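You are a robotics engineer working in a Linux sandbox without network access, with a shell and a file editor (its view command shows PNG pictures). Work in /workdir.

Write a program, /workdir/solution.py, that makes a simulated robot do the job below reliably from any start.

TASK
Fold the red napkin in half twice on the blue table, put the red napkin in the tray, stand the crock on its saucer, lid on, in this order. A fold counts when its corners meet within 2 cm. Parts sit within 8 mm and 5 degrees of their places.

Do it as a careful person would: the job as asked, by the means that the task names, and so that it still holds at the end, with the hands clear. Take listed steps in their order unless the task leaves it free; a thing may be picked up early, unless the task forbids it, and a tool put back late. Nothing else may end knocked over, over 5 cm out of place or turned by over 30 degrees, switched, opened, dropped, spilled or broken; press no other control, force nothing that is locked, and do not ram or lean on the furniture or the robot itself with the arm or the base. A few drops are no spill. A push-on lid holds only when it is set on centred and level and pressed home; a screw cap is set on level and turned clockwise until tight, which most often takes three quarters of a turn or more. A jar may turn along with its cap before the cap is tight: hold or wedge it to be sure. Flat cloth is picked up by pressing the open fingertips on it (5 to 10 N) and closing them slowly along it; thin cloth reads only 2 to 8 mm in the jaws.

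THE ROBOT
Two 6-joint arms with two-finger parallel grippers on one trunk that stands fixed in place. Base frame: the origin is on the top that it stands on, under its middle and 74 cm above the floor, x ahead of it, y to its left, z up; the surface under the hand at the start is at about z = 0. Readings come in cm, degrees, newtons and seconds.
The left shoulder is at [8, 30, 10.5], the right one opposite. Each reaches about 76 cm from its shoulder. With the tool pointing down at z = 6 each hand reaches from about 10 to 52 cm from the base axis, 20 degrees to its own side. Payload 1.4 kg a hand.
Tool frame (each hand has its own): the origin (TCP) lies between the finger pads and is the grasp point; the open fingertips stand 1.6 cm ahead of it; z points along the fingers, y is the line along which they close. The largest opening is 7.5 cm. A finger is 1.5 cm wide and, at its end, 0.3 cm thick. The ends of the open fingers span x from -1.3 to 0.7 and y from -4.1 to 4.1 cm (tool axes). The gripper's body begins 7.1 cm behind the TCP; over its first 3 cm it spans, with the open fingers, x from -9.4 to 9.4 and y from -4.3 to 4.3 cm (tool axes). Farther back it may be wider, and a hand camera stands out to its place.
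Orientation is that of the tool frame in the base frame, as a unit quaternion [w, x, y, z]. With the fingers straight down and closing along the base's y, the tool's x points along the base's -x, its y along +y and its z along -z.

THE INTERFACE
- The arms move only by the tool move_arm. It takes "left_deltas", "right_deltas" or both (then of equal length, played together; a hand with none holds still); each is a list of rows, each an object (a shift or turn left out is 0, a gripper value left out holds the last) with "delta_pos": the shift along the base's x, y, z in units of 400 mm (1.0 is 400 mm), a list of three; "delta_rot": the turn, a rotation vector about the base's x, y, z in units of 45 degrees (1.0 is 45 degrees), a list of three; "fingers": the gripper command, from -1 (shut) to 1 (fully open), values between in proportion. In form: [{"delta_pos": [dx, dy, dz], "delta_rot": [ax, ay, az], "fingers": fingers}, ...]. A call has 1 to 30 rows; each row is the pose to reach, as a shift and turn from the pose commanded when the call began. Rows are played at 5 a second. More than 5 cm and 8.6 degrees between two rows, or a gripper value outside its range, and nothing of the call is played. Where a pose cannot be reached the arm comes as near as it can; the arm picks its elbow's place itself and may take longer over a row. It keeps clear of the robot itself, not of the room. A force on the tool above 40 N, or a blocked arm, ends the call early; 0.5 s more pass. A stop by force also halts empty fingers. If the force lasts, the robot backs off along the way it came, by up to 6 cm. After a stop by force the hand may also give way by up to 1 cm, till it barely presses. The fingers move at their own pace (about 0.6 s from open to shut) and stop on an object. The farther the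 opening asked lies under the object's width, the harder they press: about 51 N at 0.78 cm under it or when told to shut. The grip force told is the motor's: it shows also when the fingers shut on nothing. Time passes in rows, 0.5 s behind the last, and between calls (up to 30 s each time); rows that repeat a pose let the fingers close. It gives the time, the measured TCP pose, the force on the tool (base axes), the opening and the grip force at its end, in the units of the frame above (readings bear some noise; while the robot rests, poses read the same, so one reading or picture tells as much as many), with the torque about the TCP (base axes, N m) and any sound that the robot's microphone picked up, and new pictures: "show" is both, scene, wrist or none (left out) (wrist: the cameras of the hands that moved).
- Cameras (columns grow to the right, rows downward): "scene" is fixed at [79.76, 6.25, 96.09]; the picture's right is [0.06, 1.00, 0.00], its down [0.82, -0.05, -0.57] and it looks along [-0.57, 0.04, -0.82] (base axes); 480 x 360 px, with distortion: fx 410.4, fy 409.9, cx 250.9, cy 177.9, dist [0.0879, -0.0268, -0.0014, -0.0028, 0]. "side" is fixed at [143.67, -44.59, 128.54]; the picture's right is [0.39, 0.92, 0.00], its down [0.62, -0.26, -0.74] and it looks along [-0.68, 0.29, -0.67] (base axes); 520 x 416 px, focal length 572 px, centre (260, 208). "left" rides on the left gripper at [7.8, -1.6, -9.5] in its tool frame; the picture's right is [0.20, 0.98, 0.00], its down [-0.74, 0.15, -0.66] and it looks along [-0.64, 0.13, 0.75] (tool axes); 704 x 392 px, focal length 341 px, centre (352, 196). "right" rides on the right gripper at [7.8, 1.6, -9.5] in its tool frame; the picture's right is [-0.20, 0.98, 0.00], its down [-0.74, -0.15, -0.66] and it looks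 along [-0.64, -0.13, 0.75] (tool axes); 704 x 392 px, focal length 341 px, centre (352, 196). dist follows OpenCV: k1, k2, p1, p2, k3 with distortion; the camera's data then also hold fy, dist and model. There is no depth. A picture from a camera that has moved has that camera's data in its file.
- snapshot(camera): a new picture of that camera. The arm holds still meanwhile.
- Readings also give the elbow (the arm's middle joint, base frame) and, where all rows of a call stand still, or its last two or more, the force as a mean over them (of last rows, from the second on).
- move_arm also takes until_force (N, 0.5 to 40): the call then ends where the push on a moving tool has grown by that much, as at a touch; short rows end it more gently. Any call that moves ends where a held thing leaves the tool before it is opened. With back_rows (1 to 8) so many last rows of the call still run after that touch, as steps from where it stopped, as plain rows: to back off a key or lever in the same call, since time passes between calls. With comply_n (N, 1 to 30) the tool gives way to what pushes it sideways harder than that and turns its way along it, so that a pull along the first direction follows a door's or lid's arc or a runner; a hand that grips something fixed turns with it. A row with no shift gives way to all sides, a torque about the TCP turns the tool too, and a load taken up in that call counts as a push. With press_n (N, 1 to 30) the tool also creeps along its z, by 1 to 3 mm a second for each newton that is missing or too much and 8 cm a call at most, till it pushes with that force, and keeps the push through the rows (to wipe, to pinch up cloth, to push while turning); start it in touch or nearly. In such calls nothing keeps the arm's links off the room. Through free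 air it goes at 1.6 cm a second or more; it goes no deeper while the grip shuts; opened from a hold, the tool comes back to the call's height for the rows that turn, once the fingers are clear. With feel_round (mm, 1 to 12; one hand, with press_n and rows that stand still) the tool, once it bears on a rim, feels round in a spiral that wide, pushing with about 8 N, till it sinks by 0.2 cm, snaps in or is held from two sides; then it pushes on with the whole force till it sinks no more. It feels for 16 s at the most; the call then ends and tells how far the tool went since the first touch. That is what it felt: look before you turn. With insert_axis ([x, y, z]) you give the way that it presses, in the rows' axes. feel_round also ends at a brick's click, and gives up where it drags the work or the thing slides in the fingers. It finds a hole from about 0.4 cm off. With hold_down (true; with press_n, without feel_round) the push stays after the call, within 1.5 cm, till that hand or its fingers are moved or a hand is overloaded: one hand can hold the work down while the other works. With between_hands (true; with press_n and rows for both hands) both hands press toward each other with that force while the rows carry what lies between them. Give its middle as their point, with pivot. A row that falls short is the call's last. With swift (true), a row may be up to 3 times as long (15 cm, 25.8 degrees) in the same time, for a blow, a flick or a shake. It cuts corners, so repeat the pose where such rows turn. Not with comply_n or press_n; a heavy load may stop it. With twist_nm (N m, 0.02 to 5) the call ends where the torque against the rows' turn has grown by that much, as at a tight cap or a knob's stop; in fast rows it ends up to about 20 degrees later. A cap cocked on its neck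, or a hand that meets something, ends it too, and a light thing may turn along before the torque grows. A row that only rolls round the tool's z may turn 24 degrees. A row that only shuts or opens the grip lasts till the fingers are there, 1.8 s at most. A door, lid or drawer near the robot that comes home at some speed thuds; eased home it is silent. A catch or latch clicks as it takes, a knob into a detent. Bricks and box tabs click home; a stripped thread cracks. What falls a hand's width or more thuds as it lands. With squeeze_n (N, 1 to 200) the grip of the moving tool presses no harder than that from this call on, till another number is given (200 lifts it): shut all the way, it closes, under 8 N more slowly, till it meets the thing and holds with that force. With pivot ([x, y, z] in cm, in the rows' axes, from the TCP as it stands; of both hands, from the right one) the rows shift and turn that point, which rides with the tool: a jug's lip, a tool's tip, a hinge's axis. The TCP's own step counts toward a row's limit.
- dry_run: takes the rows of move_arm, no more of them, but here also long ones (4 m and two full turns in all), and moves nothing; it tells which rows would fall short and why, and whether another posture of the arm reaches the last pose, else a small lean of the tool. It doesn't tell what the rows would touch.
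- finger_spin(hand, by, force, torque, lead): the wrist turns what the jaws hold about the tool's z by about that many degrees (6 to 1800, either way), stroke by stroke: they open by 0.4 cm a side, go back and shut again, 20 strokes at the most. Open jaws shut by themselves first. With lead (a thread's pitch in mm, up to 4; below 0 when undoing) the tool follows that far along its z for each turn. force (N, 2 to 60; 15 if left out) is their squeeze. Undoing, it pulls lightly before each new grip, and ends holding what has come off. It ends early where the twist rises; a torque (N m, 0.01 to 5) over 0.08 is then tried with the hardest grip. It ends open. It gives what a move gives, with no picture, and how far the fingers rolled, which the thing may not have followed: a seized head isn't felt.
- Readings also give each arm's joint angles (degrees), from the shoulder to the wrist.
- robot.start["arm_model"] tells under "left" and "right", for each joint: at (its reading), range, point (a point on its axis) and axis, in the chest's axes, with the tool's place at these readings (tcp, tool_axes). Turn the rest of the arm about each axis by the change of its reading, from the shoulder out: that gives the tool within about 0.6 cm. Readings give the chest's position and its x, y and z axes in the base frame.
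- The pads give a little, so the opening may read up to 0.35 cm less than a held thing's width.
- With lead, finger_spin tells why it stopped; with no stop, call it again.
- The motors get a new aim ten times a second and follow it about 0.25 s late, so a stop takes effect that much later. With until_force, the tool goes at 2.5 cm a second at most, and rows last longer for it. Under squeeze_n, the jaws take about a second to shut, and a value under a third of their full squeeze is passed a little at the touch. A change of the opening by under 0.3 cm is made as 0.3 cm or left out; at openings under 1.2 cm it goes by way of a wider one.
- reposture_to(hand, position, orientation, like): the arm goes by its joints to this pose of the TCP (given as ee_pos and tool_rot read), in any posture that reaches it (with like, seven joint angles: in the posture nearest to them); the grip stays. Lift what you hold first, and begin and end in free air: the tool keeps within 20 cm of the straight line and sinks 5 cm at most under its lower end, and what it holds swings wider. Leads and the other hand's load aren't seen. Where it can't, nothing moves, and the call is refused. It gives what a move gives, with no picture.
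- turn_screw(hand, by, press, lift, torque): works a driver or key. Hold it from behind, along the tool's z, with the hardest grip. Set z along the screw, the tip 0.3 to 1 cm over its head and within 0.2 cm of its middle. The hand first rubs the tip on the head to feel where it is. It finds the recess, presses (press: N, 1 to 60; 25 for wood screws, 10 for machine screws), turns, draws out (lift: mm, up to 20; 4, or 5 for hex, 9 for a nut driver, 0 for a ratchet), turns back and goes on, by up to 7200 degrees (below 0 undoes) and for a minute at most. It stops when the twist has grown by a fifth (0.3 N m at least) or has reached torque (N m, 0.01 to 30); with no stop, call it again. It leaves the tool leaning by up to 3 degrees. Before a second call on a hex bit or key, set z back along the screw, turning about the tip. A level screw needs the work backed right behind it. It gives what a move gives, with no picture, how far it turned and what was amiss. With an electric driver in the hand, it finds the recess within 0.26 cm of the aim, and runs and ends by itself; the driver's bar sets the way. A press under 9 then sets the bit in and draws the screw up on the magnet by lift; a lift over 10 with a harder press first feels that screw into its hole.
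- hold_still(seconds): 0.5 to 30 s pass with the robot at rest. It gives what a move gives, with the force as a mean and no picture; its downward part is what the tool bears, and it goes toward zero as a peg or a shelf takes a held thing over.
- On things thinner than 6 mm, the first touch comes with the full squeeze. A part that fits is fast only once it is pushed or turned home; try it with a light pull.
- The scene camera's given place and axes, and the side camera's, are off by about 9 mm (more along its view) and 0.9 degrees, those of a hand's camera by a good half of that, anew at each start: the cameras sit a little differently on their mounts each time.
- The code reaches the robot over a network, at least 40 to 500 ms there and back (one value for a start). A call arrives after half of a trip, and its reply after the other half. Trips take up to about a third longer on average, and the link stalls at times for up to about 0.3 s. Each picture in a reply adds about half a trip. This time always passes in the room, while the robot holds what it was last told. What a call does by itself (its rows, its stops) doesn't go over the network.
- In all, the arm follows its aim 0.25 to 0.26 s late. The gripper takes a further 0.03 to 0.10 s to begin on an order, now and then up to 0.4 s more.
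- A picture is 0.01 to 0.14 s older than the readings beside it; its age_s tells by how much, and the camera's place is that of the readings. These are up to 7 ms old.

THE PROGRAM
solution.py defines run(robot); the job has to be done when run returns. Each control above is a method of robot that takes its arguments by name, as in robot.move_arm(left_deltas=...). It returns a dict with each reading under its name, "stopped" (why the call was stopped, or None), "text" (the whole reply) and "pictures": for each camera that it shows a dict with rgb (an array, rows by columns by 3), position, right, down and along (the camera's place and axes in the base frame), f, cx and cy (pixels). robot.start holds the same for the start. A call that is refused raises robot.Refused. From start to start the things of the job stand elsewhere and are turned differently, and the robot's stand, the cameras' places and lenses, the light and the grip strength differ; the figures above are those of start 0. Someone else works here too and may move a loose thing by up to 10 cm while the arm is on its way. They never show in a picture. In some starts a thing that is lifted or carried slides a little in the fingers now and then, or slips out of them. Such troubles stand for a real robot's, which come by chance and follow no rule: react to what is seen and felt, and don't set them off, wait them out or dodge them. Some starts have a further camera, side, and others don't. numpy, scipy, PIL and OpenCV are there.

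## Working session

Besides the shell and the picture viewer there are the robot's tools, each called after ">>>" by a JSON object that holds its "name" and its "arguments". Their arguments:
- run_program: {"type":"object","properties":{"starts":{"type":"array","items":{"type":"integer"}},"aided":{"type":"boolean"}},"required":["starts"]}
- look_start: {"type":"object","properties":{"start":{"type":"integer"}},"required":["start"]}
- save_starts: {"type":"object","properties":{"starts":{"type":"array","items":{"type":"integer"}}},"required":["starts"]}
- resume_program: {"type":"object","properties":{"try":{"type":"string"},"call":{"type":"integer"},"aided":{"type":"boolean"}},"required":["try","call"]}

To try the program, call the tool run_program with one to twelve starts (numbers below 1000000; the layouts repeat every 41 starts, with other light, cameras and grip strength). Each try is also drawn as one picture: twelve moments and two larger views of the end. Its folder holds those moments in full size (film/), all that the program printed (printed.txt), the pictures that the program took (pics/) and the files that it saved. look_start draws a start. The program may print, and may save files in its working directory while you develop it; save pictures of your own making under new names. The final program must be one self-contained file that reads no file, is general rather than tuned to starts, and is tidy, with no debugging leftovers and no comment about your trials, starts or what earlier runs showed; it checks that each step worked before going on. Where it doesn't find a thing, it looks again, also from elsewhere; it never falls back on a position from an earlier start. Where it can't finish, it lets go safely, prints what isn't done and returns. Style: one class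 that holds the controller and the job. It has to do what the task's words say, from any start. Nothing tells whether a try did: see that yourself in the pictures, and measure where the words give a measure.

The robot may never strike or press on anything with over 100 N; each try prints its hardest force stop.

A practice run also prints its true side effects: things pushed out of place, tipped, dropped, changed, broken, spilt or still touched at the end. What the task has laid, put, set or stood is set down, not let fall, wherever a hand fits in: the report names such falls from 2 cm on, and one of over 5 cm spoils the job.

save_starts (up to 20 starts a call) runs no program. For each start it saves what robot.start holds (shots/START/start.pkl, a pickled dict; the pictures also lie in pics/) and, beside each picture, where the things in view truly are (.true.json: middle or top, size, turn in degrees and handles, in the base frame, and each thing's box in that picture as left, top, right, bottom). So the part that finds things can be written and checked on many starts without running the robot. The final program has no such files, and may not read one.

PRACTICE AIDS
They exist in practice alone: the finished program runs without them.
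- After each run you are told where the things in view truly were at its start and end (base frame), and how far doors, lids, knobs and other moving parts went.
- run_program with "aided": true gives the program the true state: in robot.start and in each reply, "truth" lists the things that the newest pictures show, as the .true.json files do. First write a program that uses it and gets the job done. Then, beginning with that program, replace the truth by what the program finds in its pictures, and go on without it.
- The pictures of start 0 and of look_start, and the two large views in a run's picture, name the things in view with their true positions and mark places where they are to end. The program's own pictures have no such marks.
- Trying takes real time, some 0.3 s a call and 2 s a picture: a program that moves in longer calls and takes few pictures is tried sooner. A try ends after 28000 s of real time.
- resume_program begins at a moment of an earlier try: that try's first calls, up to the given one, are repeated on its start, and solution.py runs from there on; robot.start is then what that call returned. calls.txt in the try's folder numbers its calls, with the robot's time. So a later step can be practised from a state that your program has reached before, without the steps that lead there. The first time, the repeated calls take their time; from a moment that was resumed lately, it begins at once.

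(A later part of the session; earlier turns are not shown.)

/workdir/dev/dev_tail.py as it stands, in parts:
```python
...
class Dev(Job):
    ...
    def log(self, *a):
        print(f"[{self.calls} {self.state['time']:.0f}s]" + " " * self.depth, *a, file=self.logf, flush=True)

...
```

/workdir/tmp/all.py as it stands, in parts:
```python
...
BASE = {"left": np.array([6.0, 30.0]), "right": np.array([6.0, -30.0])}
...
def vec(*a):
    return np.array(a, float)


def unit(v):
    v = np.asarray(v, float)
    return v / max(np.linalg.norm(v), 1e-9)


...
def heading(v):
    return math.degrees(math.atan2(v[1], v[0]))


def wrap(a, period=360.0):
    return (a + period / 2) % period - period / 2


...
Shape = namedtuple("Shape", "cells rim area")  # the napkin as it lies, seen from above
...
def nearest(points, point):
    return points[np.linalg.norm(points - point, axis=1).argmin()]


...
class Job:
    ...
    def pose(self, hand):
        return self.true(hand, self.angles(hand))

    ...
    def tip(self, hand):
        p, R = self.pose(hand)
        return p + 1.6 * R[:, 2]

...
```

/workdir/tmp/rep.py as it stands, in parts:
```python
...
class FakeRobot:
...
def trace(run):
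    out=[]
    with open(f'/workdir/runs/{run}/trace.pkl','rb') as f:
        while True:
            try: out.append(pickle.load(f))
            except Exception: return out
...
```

View /workdir/tmp/m.png

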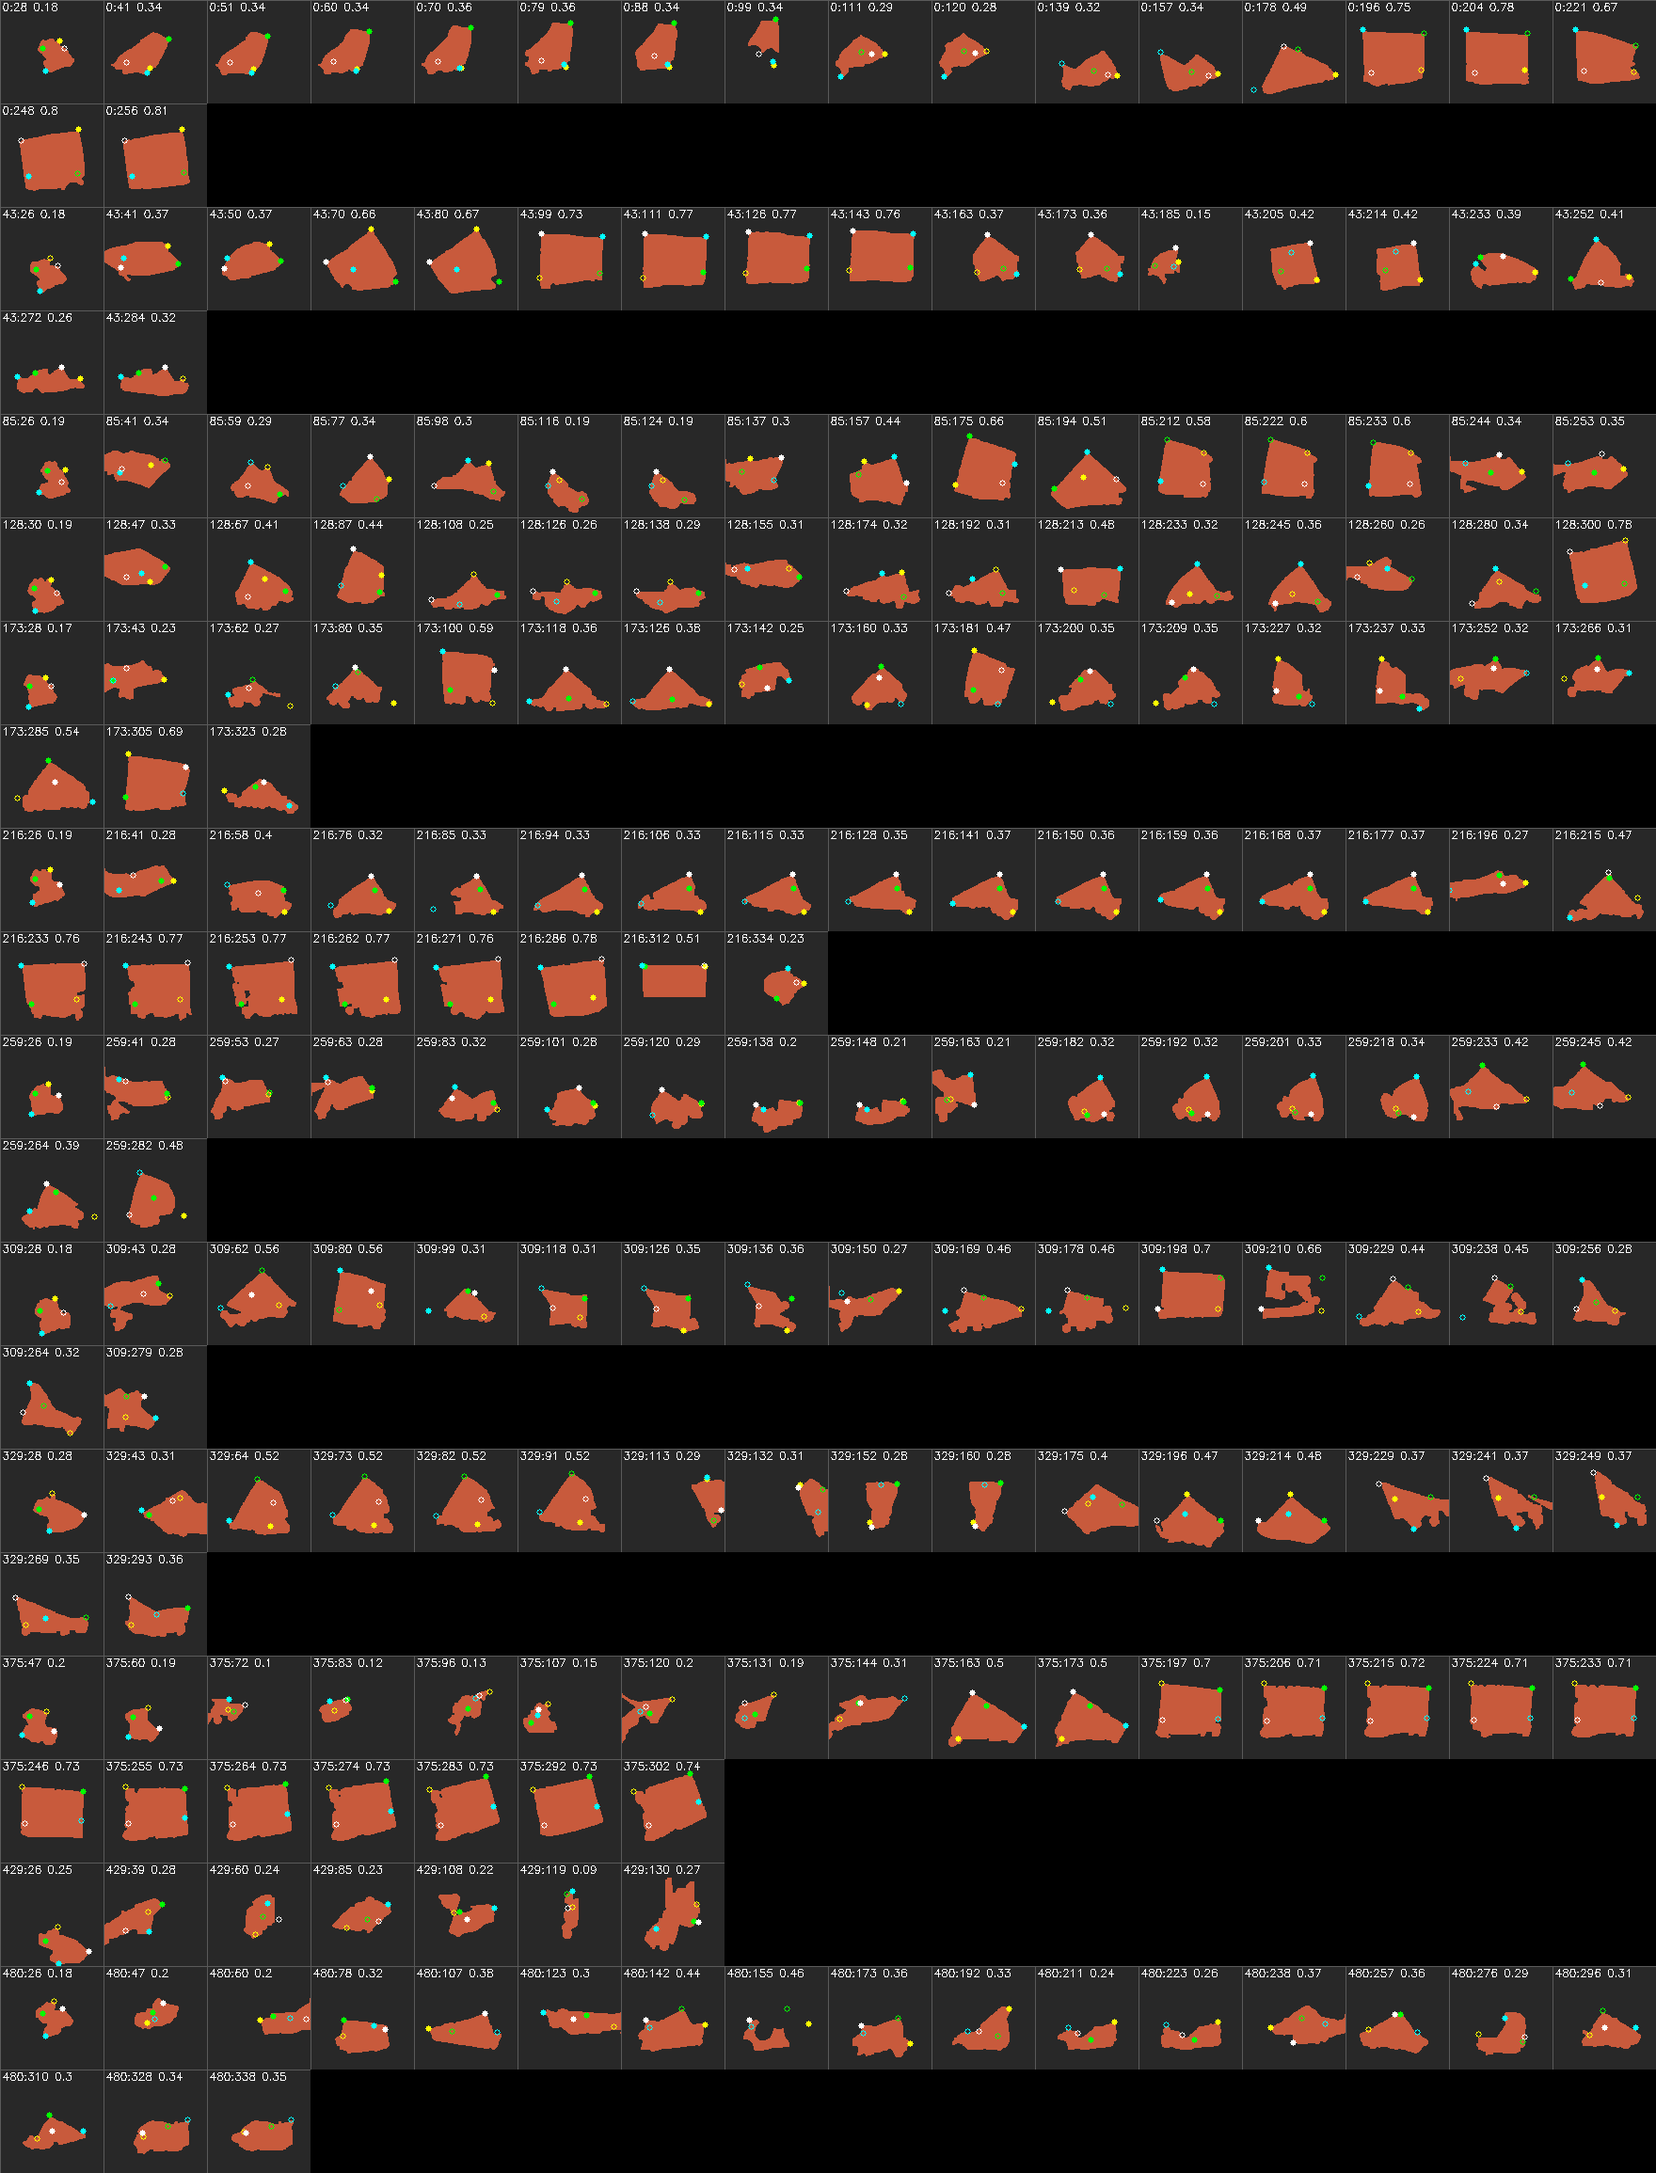

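```bash
cd /workdir; cat > tmp/pin3.py <<'E'
import sys,re
exec(open('/workdir/tmp/rep.py').read())
rows=[]
for d in sorted(glob.glob(f'/workdir/runs/{sys.argv[1]}_start*')):
    name=d.split('/')[-1]; T=trace(name); M={t[1]:t for t in T if t[0]=='move'}; V=[t for t in T if t[0]=='view']; S=[t for t in T if t[0]=='shape']
    j=Job(FakeRobot(V[0][4])); j.errors=V[-1][5]
    for l in open(d+'/log.txt').read().split('\n'):
        g=re.match(r'\[(\d+) .*pinch (\w+) \[(.*?)\] at \[(.*?)\] op ([\d.]+) y \[(.*?)\] z \[(.*?)\] w ([\d.]+) corner (\d) at ([\d.]+)',l)
        if not g: continue
        c=int(g[1]); h=g[2]; p=vec(*map(float,g[3].split(',')))
        s=[s for s in S if s[1]<c][-1]; sh=Shape(*s[2]); rad=unit(p-BASE[h]); out=[]
        for k in (c-3,c-2,c-1):
            j.state=M[k][3]; P,R=j.pose(h); y=R[:,1]*np.sign(R[:2,1]@rad)
            out.append((np.degrees(np.arcsin(y[2])),M[k][3][h+'_force'][2],j.tip(h),M[k][3][h+'_width']))
        j.state=M[c-2][3]; P,R=j.pose(h); tips=[j.tip(h)[:2]+sg*y[:2]*(float(g[5])/2+.15) for sg in (-1,1)]
        mask=lambda q:(1 if np.linalg.norm(nearest(sh.cells,q)-q)<0.2 else -1)*np.linalg.norm(nearest(sh.rim,q)-q)
        w=float(g[8])
        rows.append((sh.area>600,out[1][0],f"{name[9:]:>3}:{c:<4}{h[0]} A{sh.area:4.0f} r{np.linalg.norm(p-BASE[h]):3.0f} out{wrap(heading(y)-heading(rad)):4.0f} ln{math.degrees(math.acos(-R[2,2])):3.0f} op{g[5]} tilt {out[0][0]:4.1f} {out[1][0]:4.1f} {out[2][0]:4.1f} z {out[1][2][2]:4.1f} F{out[1][1]:3.0f}{out[2][1]:3.0f} in {mask(tips[0]):4.1f} {mask(tips[1]):4.1f} w {out[2][3]:.2f} {w:.2f} "+('FAIL' if w<0.12 else '')))
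rows.sort()
for r in rows:
    if len(sys.argv)<3 or eval(sys.argv[2]): print(r[2])
print(len(rows),sum('FAIL' in r[2] for r in rows))
E
python3 tmp/pin3.py 015 "r[0] or 'FAIL' in r[2]"
```

```text
309:235 l A 450 r 38 out  90 ln  1 op4.0 tilt -0.1 -0.0 -1.9 z  0.2 F 12  9 in  2.0  2.3 w 0.00 0.00 FAIL
216:135 l A 345 r 29 out  85 ln  1 op4.0 tilt  0.0  0.1 -0.2 z  0.1 F 10 10 in  0.7  2.2 w 0.17 0.07 FAIL
216:165 l A 371 r 29 out -86 ln  1 op4.0 tilt  0.1  0.1  0.6 z  0.1 F 10 10 in  1.8  1.1 w 0.00 0.00 FAIL
173:206 l A 342 r 44 out -59 ln  1 op4.0 tilt -0.0  0.2  0.3 z  0.2 F 11  8 in  2.5  2.2 w 0.00 0.00 FAIL
429:116 l A 292 r 56 out  70 ln 27 op4.0 tilt -0.0  0.3 -0.3 z  0.3 F  4  2 in  0.1  1.8 w 0.00 0.00 FAIL
309:175 l A 431 r 31 out -72 ln  1 op4.0 tilt -0.0  0.3  2.0 z  0.1 F 11 11 in  2.2  2.0 w 0.00 0.00 FAIL
173:329 l A 301 r 43 out -64 ln  1 op4.0 tilt  0.1  0.3  0.3 z  0.3 F 12  8 in  1.5  1.6 w 0.30 0.11 FAIL
216:147 l A 378 r 32 out -24 ln  0 op4.0 tilt  0.2  0.3  0.2 z  0.1 F 12 10 in  1.4  1.4 w 0.17 0.00 FAIL
480:149 r A 442 r 35 out  80 ln  1 op4.0 tilt  0.3  0.3  1.1 z  0.1 F  7  6 in  1.9  1.7 w 0.07 0.07 FAIL
329:88  r A 524 r 34 out -44 ln 16 op4.0 tilt  0.3  0.5  0.9 z  0.2 F  9  8 in  2.0  2.2 w 0.00 0.00 FAIL
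375:54  l A 208 r 19 out -20 ln  1 op4.0 tilt  0.0  0.5  0.3 z  0.1 F 13 14 in  1.5  1.3 w 0.34 0.11 FAIL
 43:170 l A 359 r 28 out  57 ln  1 op4.0 tilt  0.4  0.6  0.2 z  0.2 F 11 10 in  1.7  1.7 w 0.00 0.00 FAIL
329:236 l A 457 r 61 out  78 ln 40 op4.0 tilt  0.3  0.7  0.0 z  1.4 F  7  3 in  2.3  1.7 w 0.18 0.00 FAIL
216:82  l A 356 r 43 out -14 ln 25 op4.0 tilt  0.4  0.7  0.6 z  0.4 F 10  7 in  1.0  1.2 w 0.13 0.00 FAIL
216:156 l A 375 r 32 out  -8 ln  1 op4.0 tilt  0.2  0.7  0.5 z  0.1 F 10 10 in  2.4  1.1 w 0.00 0.00 FAIL
309:133 l A 361 r 28 out  50 ln  1 op4.0 tilt  0.5  0.7  0.4 z  0.2 F 12  8 in  1.3  1.8 w 0.00 0.00 FAIL
 43:211 l A 418 r 34 out -57 ln  1 op4.0 tilt  0.3  0.7  0.5 z -0.0 F  8  7 in  2.0  1.9 w 0.00 0.00 FAIL
216:112 l A 347 r 33 out -29 ln  1 op4.0 tilt  0.2  0.8  1.0 z  0.1 F 11 10 in -0.5  0.8 w 0.17 0.00 FAIL
 85:250 r A 449 r 40 out -13 ln  1 op4.0 tilt  0.1  0.8  0.8 z  0.2 F 10 10 in  2.3  2.1 w 0.13 0.00 FAIL
  0:96  l A 348 r 46 out  28 ln  6 op4.0 tilt  0.0  0.9  0.9 z  0.1 F  7  6 in  1.9  2.2 w 0.00 0.00 FAIL
 43:47  r A 499 r 45 out -15 ln  1 op4.0 tilt  0.2  0.9  1.1 z  0.2 F  8  8 in  2.6  1.8 w 0.00 0.00 FAIL
329:79  r A 519 r 34 out  59 ln  1 op4.0 tilt  0.6  1.0  0.9 z  0.0 F  9  7 in  1.8  2.2 w 0.03 0.00 FAIL
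329:70  r A 520 r 33 out -42 ln 11 op4.0 tilt  0.4  1.0  0.8 z  0.2 F  9  8 in  2.0  2.2 w 0.00 0.00 FAIL
375:168 l A 566 r 28 out  59 ln 37 op4.0 tilt  0.2  1.1  0.9 z  0.3 F  5  5 in  2.2  2.5 w 0.00 0.00 FAIL
173:258 r A 459 r 40 out  36 ln  1 op4.0 tilt  0.2  1.1  1.5 z  0.1 F 10  8 in  1.7  1.0 w 0.11 0.11 FAIL
429:138 r A 487 r 30 out -69 ln  2 op4.0 tilt  0.4  1.1  1.0 z  0.1 F  3  2 in  0.1  1.3 w 0.00 0.00 FAIL
  0:57  r A 337 r 54 out -60 ln 28 op4.0 tilt  0.2  1.1  1.1 z  0.8 F  5  4 in  1.9  2.2 w 0.00 0.00 FAIL
480:302 r A 319 r 34 out  54 ln  2 op4.0 tilt  0.3  1.2  2.0 z -0.0 F  7  7 in -1.0  0.7 w 0.15 0.07 FAIL
216:91  l A 288 r 39 out -27 ln  1 op4.0 tilt  0.8  1.2  1.3 z  0.1 F 10  8 in  1.5  2.0 w 0.00 0.00 FAIL
329:246 l A 378 r 63 out  74 ln 46 op4.0 tilt  0.6  1.2  0.9 z  1.4 F  5  2 in  2.7  1.9 w 0.00 0.00 FAIL
259:198 l A 338 r 40 out -16 ln 19 op4.0 tilt  0.6  1.2  1.2 z  0.3 F  9  7 in  2.1  1.0 w 0.00 0.00 FAIL
259:60  r A 345 r 52 out -42 ln 21 op4.0 tilt  0.1  1.4  1.7 z  0.9 F 10  5 in  2.5  1.3 w 0.00 0.00 FAIL
429:92  l A 300 r 43 out -35 ln  2 op4.0 tilt  0.4  1.4  0.0 z  0.0 F  6  4 in  1.4  2.2 w 0.00 0.00 FAIL
216:100 l A 360 r 45 out  -8 ln 30 op4.0 tilt  0.2  1.5  1.2 z  0.6 F  9  5 in  1.3  1.1 w 0.07 0.07 FAIL
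  0:76  r A 360 r 57 out -45 ln 38 op4.0 tilt  0.3  1.5  1.4 z  0.8 F  8  5 in  2.1  2.4 w 0.00 0.00 FAIL
  0:48  r A 336 r 56 out  28 ln 32 op4.0 tilt  0.0  1.6  1.6 z  0.8 F  6  4 in  2.2  2.1 w 0.00 0.00 FAIL
  0:117 r A 258 r 56 out -29 ln 29 op4.0 tilt  0.1  1.6  2.0 z  0.7 F  8  6 in  3.3  1.3 w 0.00 0.00 FAIL
  0:67  r A 345 r 55 out -51 ln 33 op4.0 tilt  0.7  1.6  1.7 z  0.8 F  5  2 in  1.6  1.8 w 0.00 0.00 FAIL
259:189 l A 334 r 39 out -11 ln 25 op4.0 tilt  0.3  1.7  1.3 z  0.4 F  7  6 in  1.8  0.7 w 0.00 0.00 FAIL
259:239 r A 483 r 47 out  -1 ln  2 op4.0 tilt  0.6  1.7  1.9 z  0.4 F 12  8 in  1.8  1.8 w 0.11 0.09 FAIL
259:47  r A 446 r 57 out  43 ln 39 op4.0 tilt  0.5  1.8  1.6 z  1.1 F  7  4 in  1.9  1.6 w 0.07 0.07 FAIL
429:68  l A 233 r 42 out  32 ln  2 op4.0 tilt  0.6  2.0  1.8 z  0.1 F  5  1 in  1.4  1.9 w 0.00 0.00 FAIL
309:286 r A 377 r 48 out -13 ln  7 op4.0 tilt  1.2  2.5  3.0 z  0.7 F  6  4 in  1.4  1.8 w 0.07 0.07 FAIL
 85:181 l A 703 r 43 out -81 ln  1 op4.0 tilt  0.3 -0.1 -0.4 z -0.1 F 10  8 in  2.1  1.9 w 0.16 0.16 
 85:200 l A 608 r 38 out -89 ln  1 op4.0 tilt  0.1  0.0 -0.2 z -0.0 F 10  8 in  2.1  1.8 w 0.19 0.19 
  0:236 l A 660 r 42 out -80 ln  2 op4.0 tilt -0.1  0.1  0.3 z -0.1 F  7  7 in  1.7  1.5 w 0.17 0.17 
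 43:77  l A 658 r 44 out  71 ln  6 op4.0 tilt -0.1  0.1 -0.5 z  0.1 F  8  6 in  1.6  1.8 w 0.00 0.00 FAIL
173:310 l A 737 r 45 out -66 ln  6 op4.0 tilt -0.1  0.1  0.2 z  0.0 F  8  6 in  2.3  1.9 w 0.16 0.16 
375:313 l A 749 r 37 out  84 ln  1 op4.0 tilt  0.1  0.1  0.2 z -0.3 F  9  7 in  1.9 -0.3 w 0.18 0.18 
309:204 l A 686 r 40 out -76 ln  1 op4.0 tilt  0.4  0.2  0.7 z  0.1 F  8  5 in  1.7  1.6 w 0.12 0.07 FAIL
 43:133 r A 762 r 36 out -56 ln  1 op3.0 tilt  0.3  0.3 -0.1 z  0.2 F 10  9 in  1.9  1.8 w 0.09 0.04 FAIL
 43:118 l A 783 r 26 out   6 ln  0 op4.5 tilt  0.2  0.3  0.2 z  0.0 F  9  9 in  1.7  2.1 w 0.00 0.00 FAIL
216:294 l A 770 r 33 out  47 ln  1 op4.5 tilt  0.0  0.4  0.5 z  0.1 F 11 10 in  1.7  2.1 w 0.17 0.17 
 43:118 r A 783 r 36 out -55 ln  1 op4.5 tilt  0.4  0.4 -0.0 z  0.2 F 12  8 in  2.0  1.9 w 0.12 0.00 FAIL
  0:211 r A 775 r 39 out -51 ln  1 op3.0 tilt  0.1  0.5  1.1 z  0.2 F 11 10 in  2.0  1.8 w 0.82 0.20 
  0:264 l A 793 r 26 out  24 ln  1 op4.5 tilt  0.2  0.5  0.6 z  0.1 F  8  9 in  2.0  1.9 w 0.00 0.00 FAIL
 43:151 r A 766 r 37 out -53 ln  1 op4.5 tilt  0.0  0.6  0.7 z  0.2 F  9  6 in  2.3  1.9 w 0.22 0.22 
375:212 l A 740 r 32 out  23 ln 31 op4.0 tilt  0.5  0.6  0.6 z  0.2 F  7  7 in  2.3  2.5 w 0.18 0.00 FAIL
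 43:133 l A 762 r 27 out   5 ln  1 op3.0 tilt  0.0  0.7  0.9 z  0.0 F 10  8 in  1.5  1.7 w 0.00 0.00 FAIL
375:203 l A 740 r 33 out  40 ln 32 op4.0 tilt  0.3  0.9  0.5 z  0.2 F  6  4 in  4.0  0.3 w 0.00 0.00 FAIL
  0:229 r A 660 r 47 out  29 ln  6 op4.0 tilt  0.7  0.9  1.1 z  0.3 F 10  6 in  1.7  1.8 w 0.15 0.15 
 43:151 l A 766 r 28 out   5 ln  1 op4.5 tilt  0.0  1.0  0.7 z  0.1 F  7  8 in  1.6  1.7 w 0.00 0.00 FAIL
  0:264 r A 793 r 40 out -33 ln  1 op4.5 tilt  0.1  1.0  2.4 z  0.2 F  9  7 in  2.0  2.0 w 0.00 0.00 FAIL
375:299 r A 732 r 62 out -65 ln 44 op4.0 tilt  0.2  1.0  1.2 z  0.8 F  6  5 in  2.8  0.9 w 0.00 0.00 FAIL
  0:211 l A 775 r 28 out   4 ln  1 op3.0 tilt  0.2  1.1  1.2 z  0.1 F  9  8 in  1.8  2.1 w 0.00 0.00 FAIL
375:271 r A 750 r 59 out -48 ln 42 op4.0 tilt -0.0  1.1  1.1 z  0.9 F  3  1 in  1.5  1.6 w 0.00 0.00 FAIL
375:307 r A 749 r 54 out -44 ln 26 op4.0 tilt  0.5  1.1  1.4 z  0.6 F 11  5 in  1.8  1.5 w 0.46 0.46 
375:252 r A 739 r 55 out -60 ln 27 op4.0 tilt  0.6  1.2  1.0 z  0.6 F  8  6 in  1.6  1.8 w 0.00 0.00 FAIL
216:259 l A 744 r 59 out  56 ln 42 op4.0 tilt  0.1  1.2  1.2 z  0.9 F  2  2 in  2.6  2.5 w 0.00 0.00 FAIL
 85:230 l A 611 r 29 out -38 ln  2 op4.0 tilt -0.2  1.2  1.1 z  0.2 F  8  8 in  1.9  1.3 w 0.06 0.03 FAIL
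216:294 r A 770 r 33 out -18 ln  1 op4.5 tilt -0.1  1.2  1.6 z  0.2 F  7  6 in  1.8  2.5 w 0.17 0.17 
375:261 r A 759 r 57 out -54 ln 33 op4.0 tilt  0.4  1.3  1.1 z  0.7 F  8  6 in  2.1  2.1 w 0.12 0.00 FAIL
375:230 l A 719 r 34 out  38 ln 26 op4.0 tilt  0.3  1.3  1.1 z  0.1 F  6  6 in  3.8  0.1 w 0.00 0.00 FAIL
 43:87  l A 681 r 43 out -31 ln  1 op4.0 tilt -0.2  1.3  1.2 z -0.0 F  8  4 in  1.6  1.9 w 0.18 0.18 
216:268 l A 733 r 60 out  53 ln 43 op4.0 tilt  0.1  1.5  1.1 z  0.9 F  3  2 in  2.2  2.0 w 0.00 0.00 FAIL
375:221 l A 740 r 34 out  40 ln 32 op4.0 tilt  0.2  1.7  1.0 z  0.2 F  9  5 in  3.8  0.1 w 0.00 0.00 FAIL
375:280 r A 749 r 60 out -50 ln 43 op4.0 tilt  0.2  1.8  1.7 z  0.8 F  6  3 in  2.4  1.8 w 0.00 0.00 FAIL
216:250 l A 771 r 58 out  46 ln 43 op4.0 tilt  0.9  1.9  1.7 z  0.9 F  4  4 in  2.4  1.9 w 0.00 0.00 FAIL
216:240 l A 765 r 58 out  51 ln 42 op4.0 tilt  0.6  2.0  2.1 z  0.9 F  2  1 in  2.5  2.4 w 0.00 0.00 FAIL
192 67
```

```bash
cd /workdir; ls; ls dev tmp | head -100; wc -l dev/*.py
```

```text
__pycache__
dev
dev_bak014
pics
runs
shots
solution.py
start0
tmp
dev:
a_core.py
b_exp.py
build.sh
dev_tail.py
main.py
p1_geom.py
p2_vision.py
p3_cloth.py
p4_base.py
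p5_spread.py
p6_fold.py
p7_crock.py
p8_job.py
res.py
x1.py
x2.py
x3.py
x4.py
x5.py
x6.py
x7.py
x8.py
x9.py
xh.py

tmp:
all.py
cal.pkl
cal1.py
cal2.py
cal3.pkl
cal3.py
cal4.py
cal5.py
cal6.py
col.py
crop.py
ear.py
ed.py
fing.py
flat.py
geo.py
hold.py
lib.py
m.png
ma.txt
maps.py
mb.txt
mkres.py
mock.py
mockall.sh
mont.py
mv.py
ov.py
ov0.png
ov1.png
ov2.png
ov2.py
ov3.png
pic.py
pin.py
pin.txt
pin2.py
pin3.py
reach.py
rep.py
slide.py
sync.py
t.py
zone.py
    93 dev/a_core.py
    93 dev/b_exp.py
   167 dev/dev_tail.py
     4 dev/main.py
   120 dev/p1_geom.py
   239 dev/p2_vision.py
   131 dev/p3_cloth.py
   343 dev/p4_base.py
   319 dev/p5_spread.py
    92 dev/p6_fold.py
   135 dev/p7_crock.py
    31 dev/p8_job.py
     2 dev/res.py
    26 dev/x1.py
    47 dev/x2.py
    35 dev/x3.py
     4 dev/x4.py
    89 dev/x5.py
   100 dev/x6.py
    51 dev/x7.py
    34 dev/x8.py
    76 dev/x9.py
    16 dev/xh.py
  2247 total
```

```bash
cd /workdir; cat dev/p5_spread.py
```

```text
    # ------------------------------------------------------------ room on the table

    def clearance(self, xy, things=STUFF):
        """Level distance from points to the nearest of these things or part of the robot's stand."""
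        gaps = [distance_to(n, self.places[n], xy) for n in things] + [np.linalg.norm(xy, axis=-1) - 6]
        for hand in HANDS:
            local = np.abs(xy - BASE[hand]) - (4.5, 10)
            gaps.append(np.linalg.norm(np.maximum(local, 0), axis=-1) + np.minimum(local.max(-1), 0))
        return np.min(gaps, axis=0)

    def room(self, things):
        """The coarse map's points, and their distance from these things and the table's edge."""
        xy = plane(MAP_ORIGIN, MAP_STEP, MAP_SHAPE, 0)[..., :2]
        room = np.minimum(self.clearance(xy, things), cv2.distanceTransform(self.top, cv2.DIST_L2, 3) * MAP_STEP + 1)
        return xy, np.where((self.top > 0) & (xy[..., 0] > 0), room, -50).astype(np.float32)

    def best_zone(self, things):
        """Merit, middle and turn of the best square among these things on which to lay the napkin out."""
        xy, room = self.room(things)
        grid = (np.indices((91, 91)) - 45.0).transpose(1, 2, 0) * MAP_STEP
        best = (-np.inf,)
        for angle in range(-50, 51, 5):
            axes = turn(UP, angle)[:2, :2]
            score = cv2.erode(room, (np.abs(grid @ axes).max(2) <= SIDE / 2).astype(np.uint8))
            score = np.minimum(score, 4) + 2 * np.minimum(score, 0)
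            for hand, side in zip(HANDS, (1, -1)):
                near, far = (np.linalg.norm(xy + axes @ (u, 14 * side) - BASE[hand], axis=2) for u in (-14, 14))
                score = score - 0.1 * np.maximum(far - 46, 0) - 0.7 * np.maximum(np.maximum(near, far) - 57, 0)
                score = score - 0.25 * np.maximum(19 - near, 0)
                arm = xy + axes @ (-14, 14 * side) - BASE[hand]
                along = np.clip(-(arm @ BASE[hand]) / (arm ** 2).sum(2).clip(1), 0, 1)
                score = score - 0.4 * np.maximum(17 - np.linalg.norm(BASE[hand] + along[..., None] * arm, axis=2), 0)
            best = max(best, (score.max() - abs(angle) / 15, *xy[np.unravel_index(score.argmax(), score.shape)], angle))
        return best

    def plan_zone(self):
        """Choose that square; the things that have to make way for it."""
        options = []
        for movable in ((), ("lid",), ("crock",), ("lid", "crock")):
            merit, *zone = self.best_zone([n for n in STUFF if n not in movable])
            options.append((merit - 4 * len(movable), zone, movable))
            if max(options)[0] > 3 - 4 * max(1, len(movable)):
                break
        merit, zone, movable = max(options)
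        self.middle, self.axes = vec(*zone[:2], 0), turn(UP, zone[2])
        self.near = min(HANDS, key=lambda h: np.linalg.norm(self.middle[:2] - BASE[h]))
        self.far = OTHER[self.near]
        return movable

    def at(self, ahead, aside, z, hand):
        """A point given from the middle of that square; aside counts toward this hand's side."""
        return self.middle + self.axes @ vec(ahead, aside if hand == "left" else -aside, z)

    # ------------------------------------------------------------ handling cloth

    def hidden(self, camera):
        """Balls of the arms that stand between a camera and the table."""
        return [ball for h in HANDS for ball in body(h, self.angles(h) + self.errors[h][:6])[:6 if h == camera else None]
                if h != camera or ball[2] < 15]

    def map_napkin(self, hands, guess, matters=None, sharp=3.2):
        """Picture the napkin, which should lie about a ring of points, till its outline is known where it matters."""
        points = plane(guess.mean(0)[:2] - CELL * CELLS / 2, CELL, (CELLS, CELLS), guess[0, 2])
        evidence = np.zeros((2, CELLS, CELLS))
        used = {h: [] for h in hands}
        wanted = guess
        for k in range(4):
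            hand = min(hands, key=lambda h: np.linalg.norm(wanted.mean(0)[:2] - BASE[h]) + 12 * len(used[h]))
            used[hand].append(self.lookout(hand, wanted, 0.0, used[hand]))
            views = self.visit({hand: used[hand][-1]}, 0.0) + ([] if k else [self.look("scene")])
            for view in views:
                evidence = np.maximum(evidence, cloth_evidence(view, points, self.hidden(view["name"])))
            mask = silhouette(*evidence)
            if mask.sum() * CELL ** 2 > 30:
                edge = cv2.morphologyEx(mask, cv2.MORPH_GRADIENT, np.ones((7, 7), np.uint8)) > 0
                wanted = points[edge & (evidence.max(0) < sharp)]
                wanted = wanted[matters(wanted[:, :2])] if matters else wanted
                if len(wanted) < 40:
                    break
        if mask.sum() * CELL ** 2 <= 30:
            raise Unfinished("the napkin is not to be seen")
        self.places["napkin"] = points[mask > 0].mean(0)
        return shape_of(points[..., :2], mask)

    def stance(self, hand, point, across, opening, other=None, askew=90, leaning=0):
        """The tool's turn for a pinch at a point, closing as nearly along a direction as it can; or None."""
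        others = body(OTHER[hand], self.aimed(OTHER[hand]) if other is None else other)
        crockery = np.array([[*self.places["crock"][:2], 2, 6.5], [*self.places["lid"][:2], 0, 4.5]])
        options = []
        for step in range(0, 360, 10):
            yaw, off = heading(across) + 90 + step, abs(wrap(step, 180))
            fingers = point + np.outer((-1, 1), turn(UP, yaw)[:2, 1]) * opening / 2
            room = min(self.clearance(fingers, RIMS).min(), np.abs(distance_to("tray", self.places["tray"], fingers)).min())
            cost = off / 20 + abs(wrap(yaw - heading(point - BASE[hand]))) / 100 + 5 * max(0, 1.2 - room)
            if off <= askew and room > 0.3:
                options += [(cost + abs(lean - leaning) / 15, yaw, lean) for lean in range(-30, 41, 5)]
        for cost, yaw, lean in sorted(options):
            R = tool(yaw, lean)
            low, high = (self.exactly(hand, vec(*point, z) - 1.6 * R[:, 2], R) for z in (-1, 4))
            if low is not None and high is not None and gap(low, others) > APART and gap(low[6:-1], crockery) > 0.5:
                return R
        return None

    def stances(self, points, across, opening, askew=90):
        """Points and turns for a pinch with both hands at once; or None."""
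        grips, other = {}, REST[self.near]
        for hand in (self.far, self.near):
            R = self.stance(hand, points[hand], across[hand], opening, other, askew)
            if R is None:
                return None
            grips[hand], other = (points[hand], R), self.command(hand, vec(*points[hand], 1.5), R)
        return grips

    def nudge(self, shifts, step=2.5, **options):
        """Shift the hands' aims, keeping what settle() has made up for."""
        ways = {}
        for hand, shift in shifts.items():
            p, R = self.true(hand, self.aimed(hand))
            ways[hand] = [(p + shift, R)]
        return self.glide(ways, step=step, **options)

    def tip(self, hand):
        p, R = self.pose(hand)
        return p + 1.6 * R[:, 2]

    def level(self, xy):
        """Height of what lies under a point: the table or the tray's floor."""
        return 0.6 if distance_to("tray", self.places["tray"], xy[:2]) < 0 else 0.0

    def pinch(self, grips, opening, within=0.3):
        """Press the open fingertips on the cloth at each hand's point and turn, shut them slowly and lift."""
        # A leaning finger touches with its edge, and slides ahead as it is pressed down.
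        touch = {h: vec(*(xy - 1.5 * R[:2, 2]), self.level(xy) + 1.1 * abs(R[2, 0])) for h, (xy, R) in grips.items()}
        above = lambda z: {h: (touch[h] + z * UP - 1.6 * R[:, 2], R) for h, (xy, R) in grips.items()}
        self.swing({h: self.command(h, p + self.leeway([(h, p, R)]), R) for h, (p, R) in above(9).items()},
                   {h: opening for h in grips})
        self.glide({h: [pose] for h, pose in above(2).items()}, step=3.0)
        self.settle(above(2), within, tries=2)
        if any(np.linalg.norm((self.tip(h) - touch[h])[:2]) > 1.2 for h in grips):
            self.nudge({h: 7 * UP for h in grips})
            raise Unfinished("a hand did not get to the napkin")
        press = {h: 0.2 + 0.023 * np.linalg.norm(xy - BASE[h]) for h, (xy, R) in grips.items()}
        self.nudge({h: (touch[h][2] - press[h] - self.tip(h)[2]) * UP for h in grips}, step=0.7)
        widths = np.r_[np.linspace(opening, 1.3, math.ceil((opening - 1.3) / 1.5) + 1)[1:], 0]
        self.hold({h: widths for h in grips}, len(widths))
        spots = {h: self.tip(h) for h in grips}
        self.nudge({h: (3 + press[h]) * UP for h in grips})
        return spots

    def holds(self, hand):
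        return self.jaws[hand] == 0 and self.width(hand) > 0.04

    def let_go(self, hands, opening=4.0):
        """Open, draw the fingers back and make sure that no cloth has stayed on them."""
        low = {h: self.pose(h) for h in hands}
        ways = {h: [(p - 4 * R[:, 2] + z * UP, R) for z in (0, 5)] for h, (p, R) in low.items()}
        for attempt in range(4):
            self.hold({h: opening for h in hands})
            self.glide({h: [(p + self.leeway([(h, p, R)]), R) for p, R in ways[h]] for h in hands}, step=3.0)
            self.hold({h: 0 for h in hands})
            hands = [h for h in hands if self.holds(h)]
            if not hands:
                return
            self.glide({h: [(low[h][0] + UP, low[h][1])] for h in hands}, step=3.0)
            opening = (1.5, 7.5, 4.0, 4.0)[attempt]
        raise Unfinished("the napkin clings to a finger")

    def carry(self, ways, turns, step=4.0, rest=0):
        """Take the fingertips that hold the napkin through these points, the tools turned as given where they reach so."""
        poses = {h: [] for h in ways}
        for stop in zip(*ways.values()):
            shift = self.leeway([(h, p - 1.6 * turns[h][:, 2], turns[h]) for h, p in zip(ways, stop)])
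            for hand, p in zip(ways, stop):
                R = self.true(hand, self.command(hand, p + shift - 1.6 * turns[hand][:, 2], turns[hand]))[1]
                poses[hand].append((p + shift - 1.6 * R[:, 2], R))
        self.glide(poses, step=step, rest=rest)
        if not all(map(self.holds, ways)):
            raise Unfinished("the napkin slipped out of the fingers")

    def radial(self, hand, p, lean=15):
        return tool(heading(p[:2] - BASE[hand]), lean)

    def put_down(self):
        """Lower whatever the hands still hold of the napkin onto the table, and clear them."""
        hands = [h for h in HANDS if self.holds(h)]
        idle = [h for h in HANDS if h not in hands]
        if idle:
            self.nudge({h: max(0.1, 10 - self.tip(h)[2]) * UP for h in idle})
            self.rest(*idle)
        if hands:
            ends = {h: self.tip(h) * (1, 1, 0) + 3 * UP if self.tip(h)[2] < 7 else self.at(-5, 11, 3, h) for h in hands}
            self.glide({h: [(p + 1.6 * UP, self.radial(h, p))] for h, p in ends.items()})
            self.let_go(hands)

    # ------------------------------------------------------------ laying the napkin out

    def take(self, hand, shape, merit, toward):
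        """Pinch the napkin beside the best tip of its outline that can be got at, if possible on the side toward a point."""
        for _ in range(4):
            score, options = merit(shape.rim) + 15 * pointed(shape), []
            for _ in range(12):
                tip = shape.rim[score.argmax()]
                holds = sorted(holds_beside(shape, tip), key=lambda hold: np.linalg.norm(hold[0] - toward[:2]))
                options = ((p, self.stance(hand, p, edge, 4.0, askew=askew)) for askew in (20, 60) for p, edge in holds)
                grip = next((option for option in options if option[1] is not None), None)
                if grip:
                    break
                score[np.linalg.norm(shape.rim - tip, axis=1) < 5] -= 100
            else:
                break
            spot = self.pinch({hand: grip}, 4.0)[hand]
            if self.width(hand) > 0.11:
                return spot
            if self.holds(hand):
                self.let_go([hand])
            shape = self.map_napkin([hand], ring(tip, 8, 0.3), lambda xy: np.linalg.norm(xy - tip, axis=1) < 9)
            toward = 2 * tip - grip[0]
        raise Unfinished("the napkin could not be pinched")

    def stretch(self, middle, turns, span):
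        """Draw the hands apart until the cloth between them is taut; the span at which it is."""
        while True:
            self.carry({h: [middle + self.axes[:, 1] * side * span / 2] for h, side in zip(HANDS, (1, -1))}, turns, rest=1)
            got = (self.tip("left") - self.tip("right")) @ self.axes[:, 1]
            if span - got > 2.5 or span > 39.5:
                return got
            span += 4.5

    def lay_out(self, span):
        """Lift the napkin with both hands, this far apart, and lay it on the table toward the robot."""
        def pair(ahead, z, span):
            edge = max(11, span / 2)
            return {self.far: self.at(ahead, edge, z, self.far), self.near: self.at(ahead, edge - span, z, self.far)}

        def through(*stops, **options):
            self.carry({h: [stop[h] for stop in stops] for h in HANDS}, turns, **options)
        turns = {h: self.radial(h, self.at(-5, 12, 0, h)) for h in HANDS}
        raised = pair(4, 33, span - 2)
        self.carry({h: [vec(*(0.96 * self.tip(h) + 0.04 * self.tip(OTHER[h]))[:2], 16)] for h in HANDS},
                   {h: self.pose(h)[1] for h in HANDS})
        through(raised)
        span = self.stretch(sum(raised.values()) / 2, turns, span + 2) + 0.3
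        deep = 29 if span < 31 else 25
        first, last = deep - 5, -13
        while np.linalg.norm(pair(first, 0, span)[self.far][:2] - BASE[self.far]) > 68:
            first -= 1
        while np.linalg.norm(pair(last, 0, span)[self.near][:2] - BASE[self.near]) < 19 and last < -10:
            last += 1
        through(pair(first, deep + 3, span), rest=3)
        through(pair(first - 3, deep - 1, span), pair(last, 2 if span < 31 else 3.5, span), step=3.0)

    def lift_heap(self, hand, shape):
        """Take the napkin by a part that sticks out and let it hang."""
        def merit(rim):
            cramped = 3 * np.maximum(4 - np.abs(self.clearance(rim)), 0)
            remote = np.maximum(np.linalg.norm(rim - BASE[hand], axis=1) - 52, 0)
            return np.linalg.norm(rim - rim.mean(0), axis=1) - cramped - remote
        self.rest(OTHER[hand])
        here = self.take(hand, shape, merit, BASE[hand])
        self.carry({hand: [vec(*(0.8 * here + 0.2 * self.middle)[:2], 30)]}, {hand: self.radial(hand, here)})

    def draw_out(self, shape):
        """Let the heap hang from one hand and trail it on the table; the other hand takes the corner that hung lowest."""
        near, far = self.near, self.far
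        if np.linalg.norm(shape.rim - BASE[near], axis=1).min() > 50:
            self.lift_heap(far, shape)
            self.carry({far: [self.at(0, 12, 42, far), self.at(0, -3, 4, far)]}, {far: self.radial(far, self.middle)})
            self.let_go([far])
            self.rest(far)
            shape = self.map_napkin([near], ring(self.middle, 12, 0.3))
        self.lift_heap(near, shape)
        top, end = self.at(2, 24, 40, far), self.at(-4, -20, 9, far)
        self.carry({near: [self.at(2, 10, 45, far), top]}, {near: self.radial(near, top)}, rest=3)
        self.carry({near: [end]}, {near: tool(0.6 * heading(top - end) + 0.4 * heading(end[:2] - BASE[near]), 25)})
        way = unit((top - end)[:2])
        shape = self.map_napkin([far], ring(self.at(0, 5, 0, far), 9, 0.3), lambda xy: (xy - end[:2]) @ way > 12)
        self.take(far, shape, lambda rim: rim @ way, self.at(20, 0, 0, far))

    def take_next(self, shape, way):
        """With the free hand take the corner, one side's length from the held one, that lies farthest along a way."""
        held = self.tip(self.far)[:2]

        def merit(rim):
            return rim @ way - 3 * np.maximum(np.abs(np.linalg.norm(rim - held, axis=1) - 27) - 6, 0)
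        self.take(self.near, shape, merit, held)

    def open_out(self):
        """Lay the napkin out from both hands, going from corner to corner till it hangs by one of its sides."""
        ahead = self.axes[:2, 0]
        for again in (True, True, True, False):
            self.lay_out(np.linalg.norm((self.tip("left") - self.tip("right"))[:2]))
            self.let_go([self.near])
            held = self.tip(self.far)[:2]
            shape = self.map_napkin([self.near], ring(self.at(6, 0, 0, self.far), 15, 0.3), lambda xy: (xy - held) @ ahead > 10)
            if not again or unevenness(shape, corners(shape, ahead)) < 1.4:
                break
            self.take_next(shape, ahead)
        self.let_go([self.far])

    def spread(self):
        """Lay the napkin out flat; the grips for its first fold."""
        guess = ring(self.places["napkin"], 11, 0.3)
        for _ in range(6):
            shape = self.map_napkin(HANDS, guess)
            box = corners(shape, self.axes[:, 0])
            grips = self.crease_grips(box) if unevenness(shape, box) < self.EVEN else None
            if grips:
                return grips
            if shape.area > 650:
                across = unit((self.at(0, -1, 0, self.far) - self.middle)[:2])
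                self.rest(self.near)
                self.take(self.far, shape, lambda rim: rim @ (0.5 * self.axes[:2, 0] - across), self.at(15, 0, 0, self.far))
                self.take_next(shape, across)
            else:
                self.draw_out(shape)
            self.open_out()
            guess = ring(self.middle, 19, 0.3)
        raise Unfinished("the napkin would not lie flat")
```

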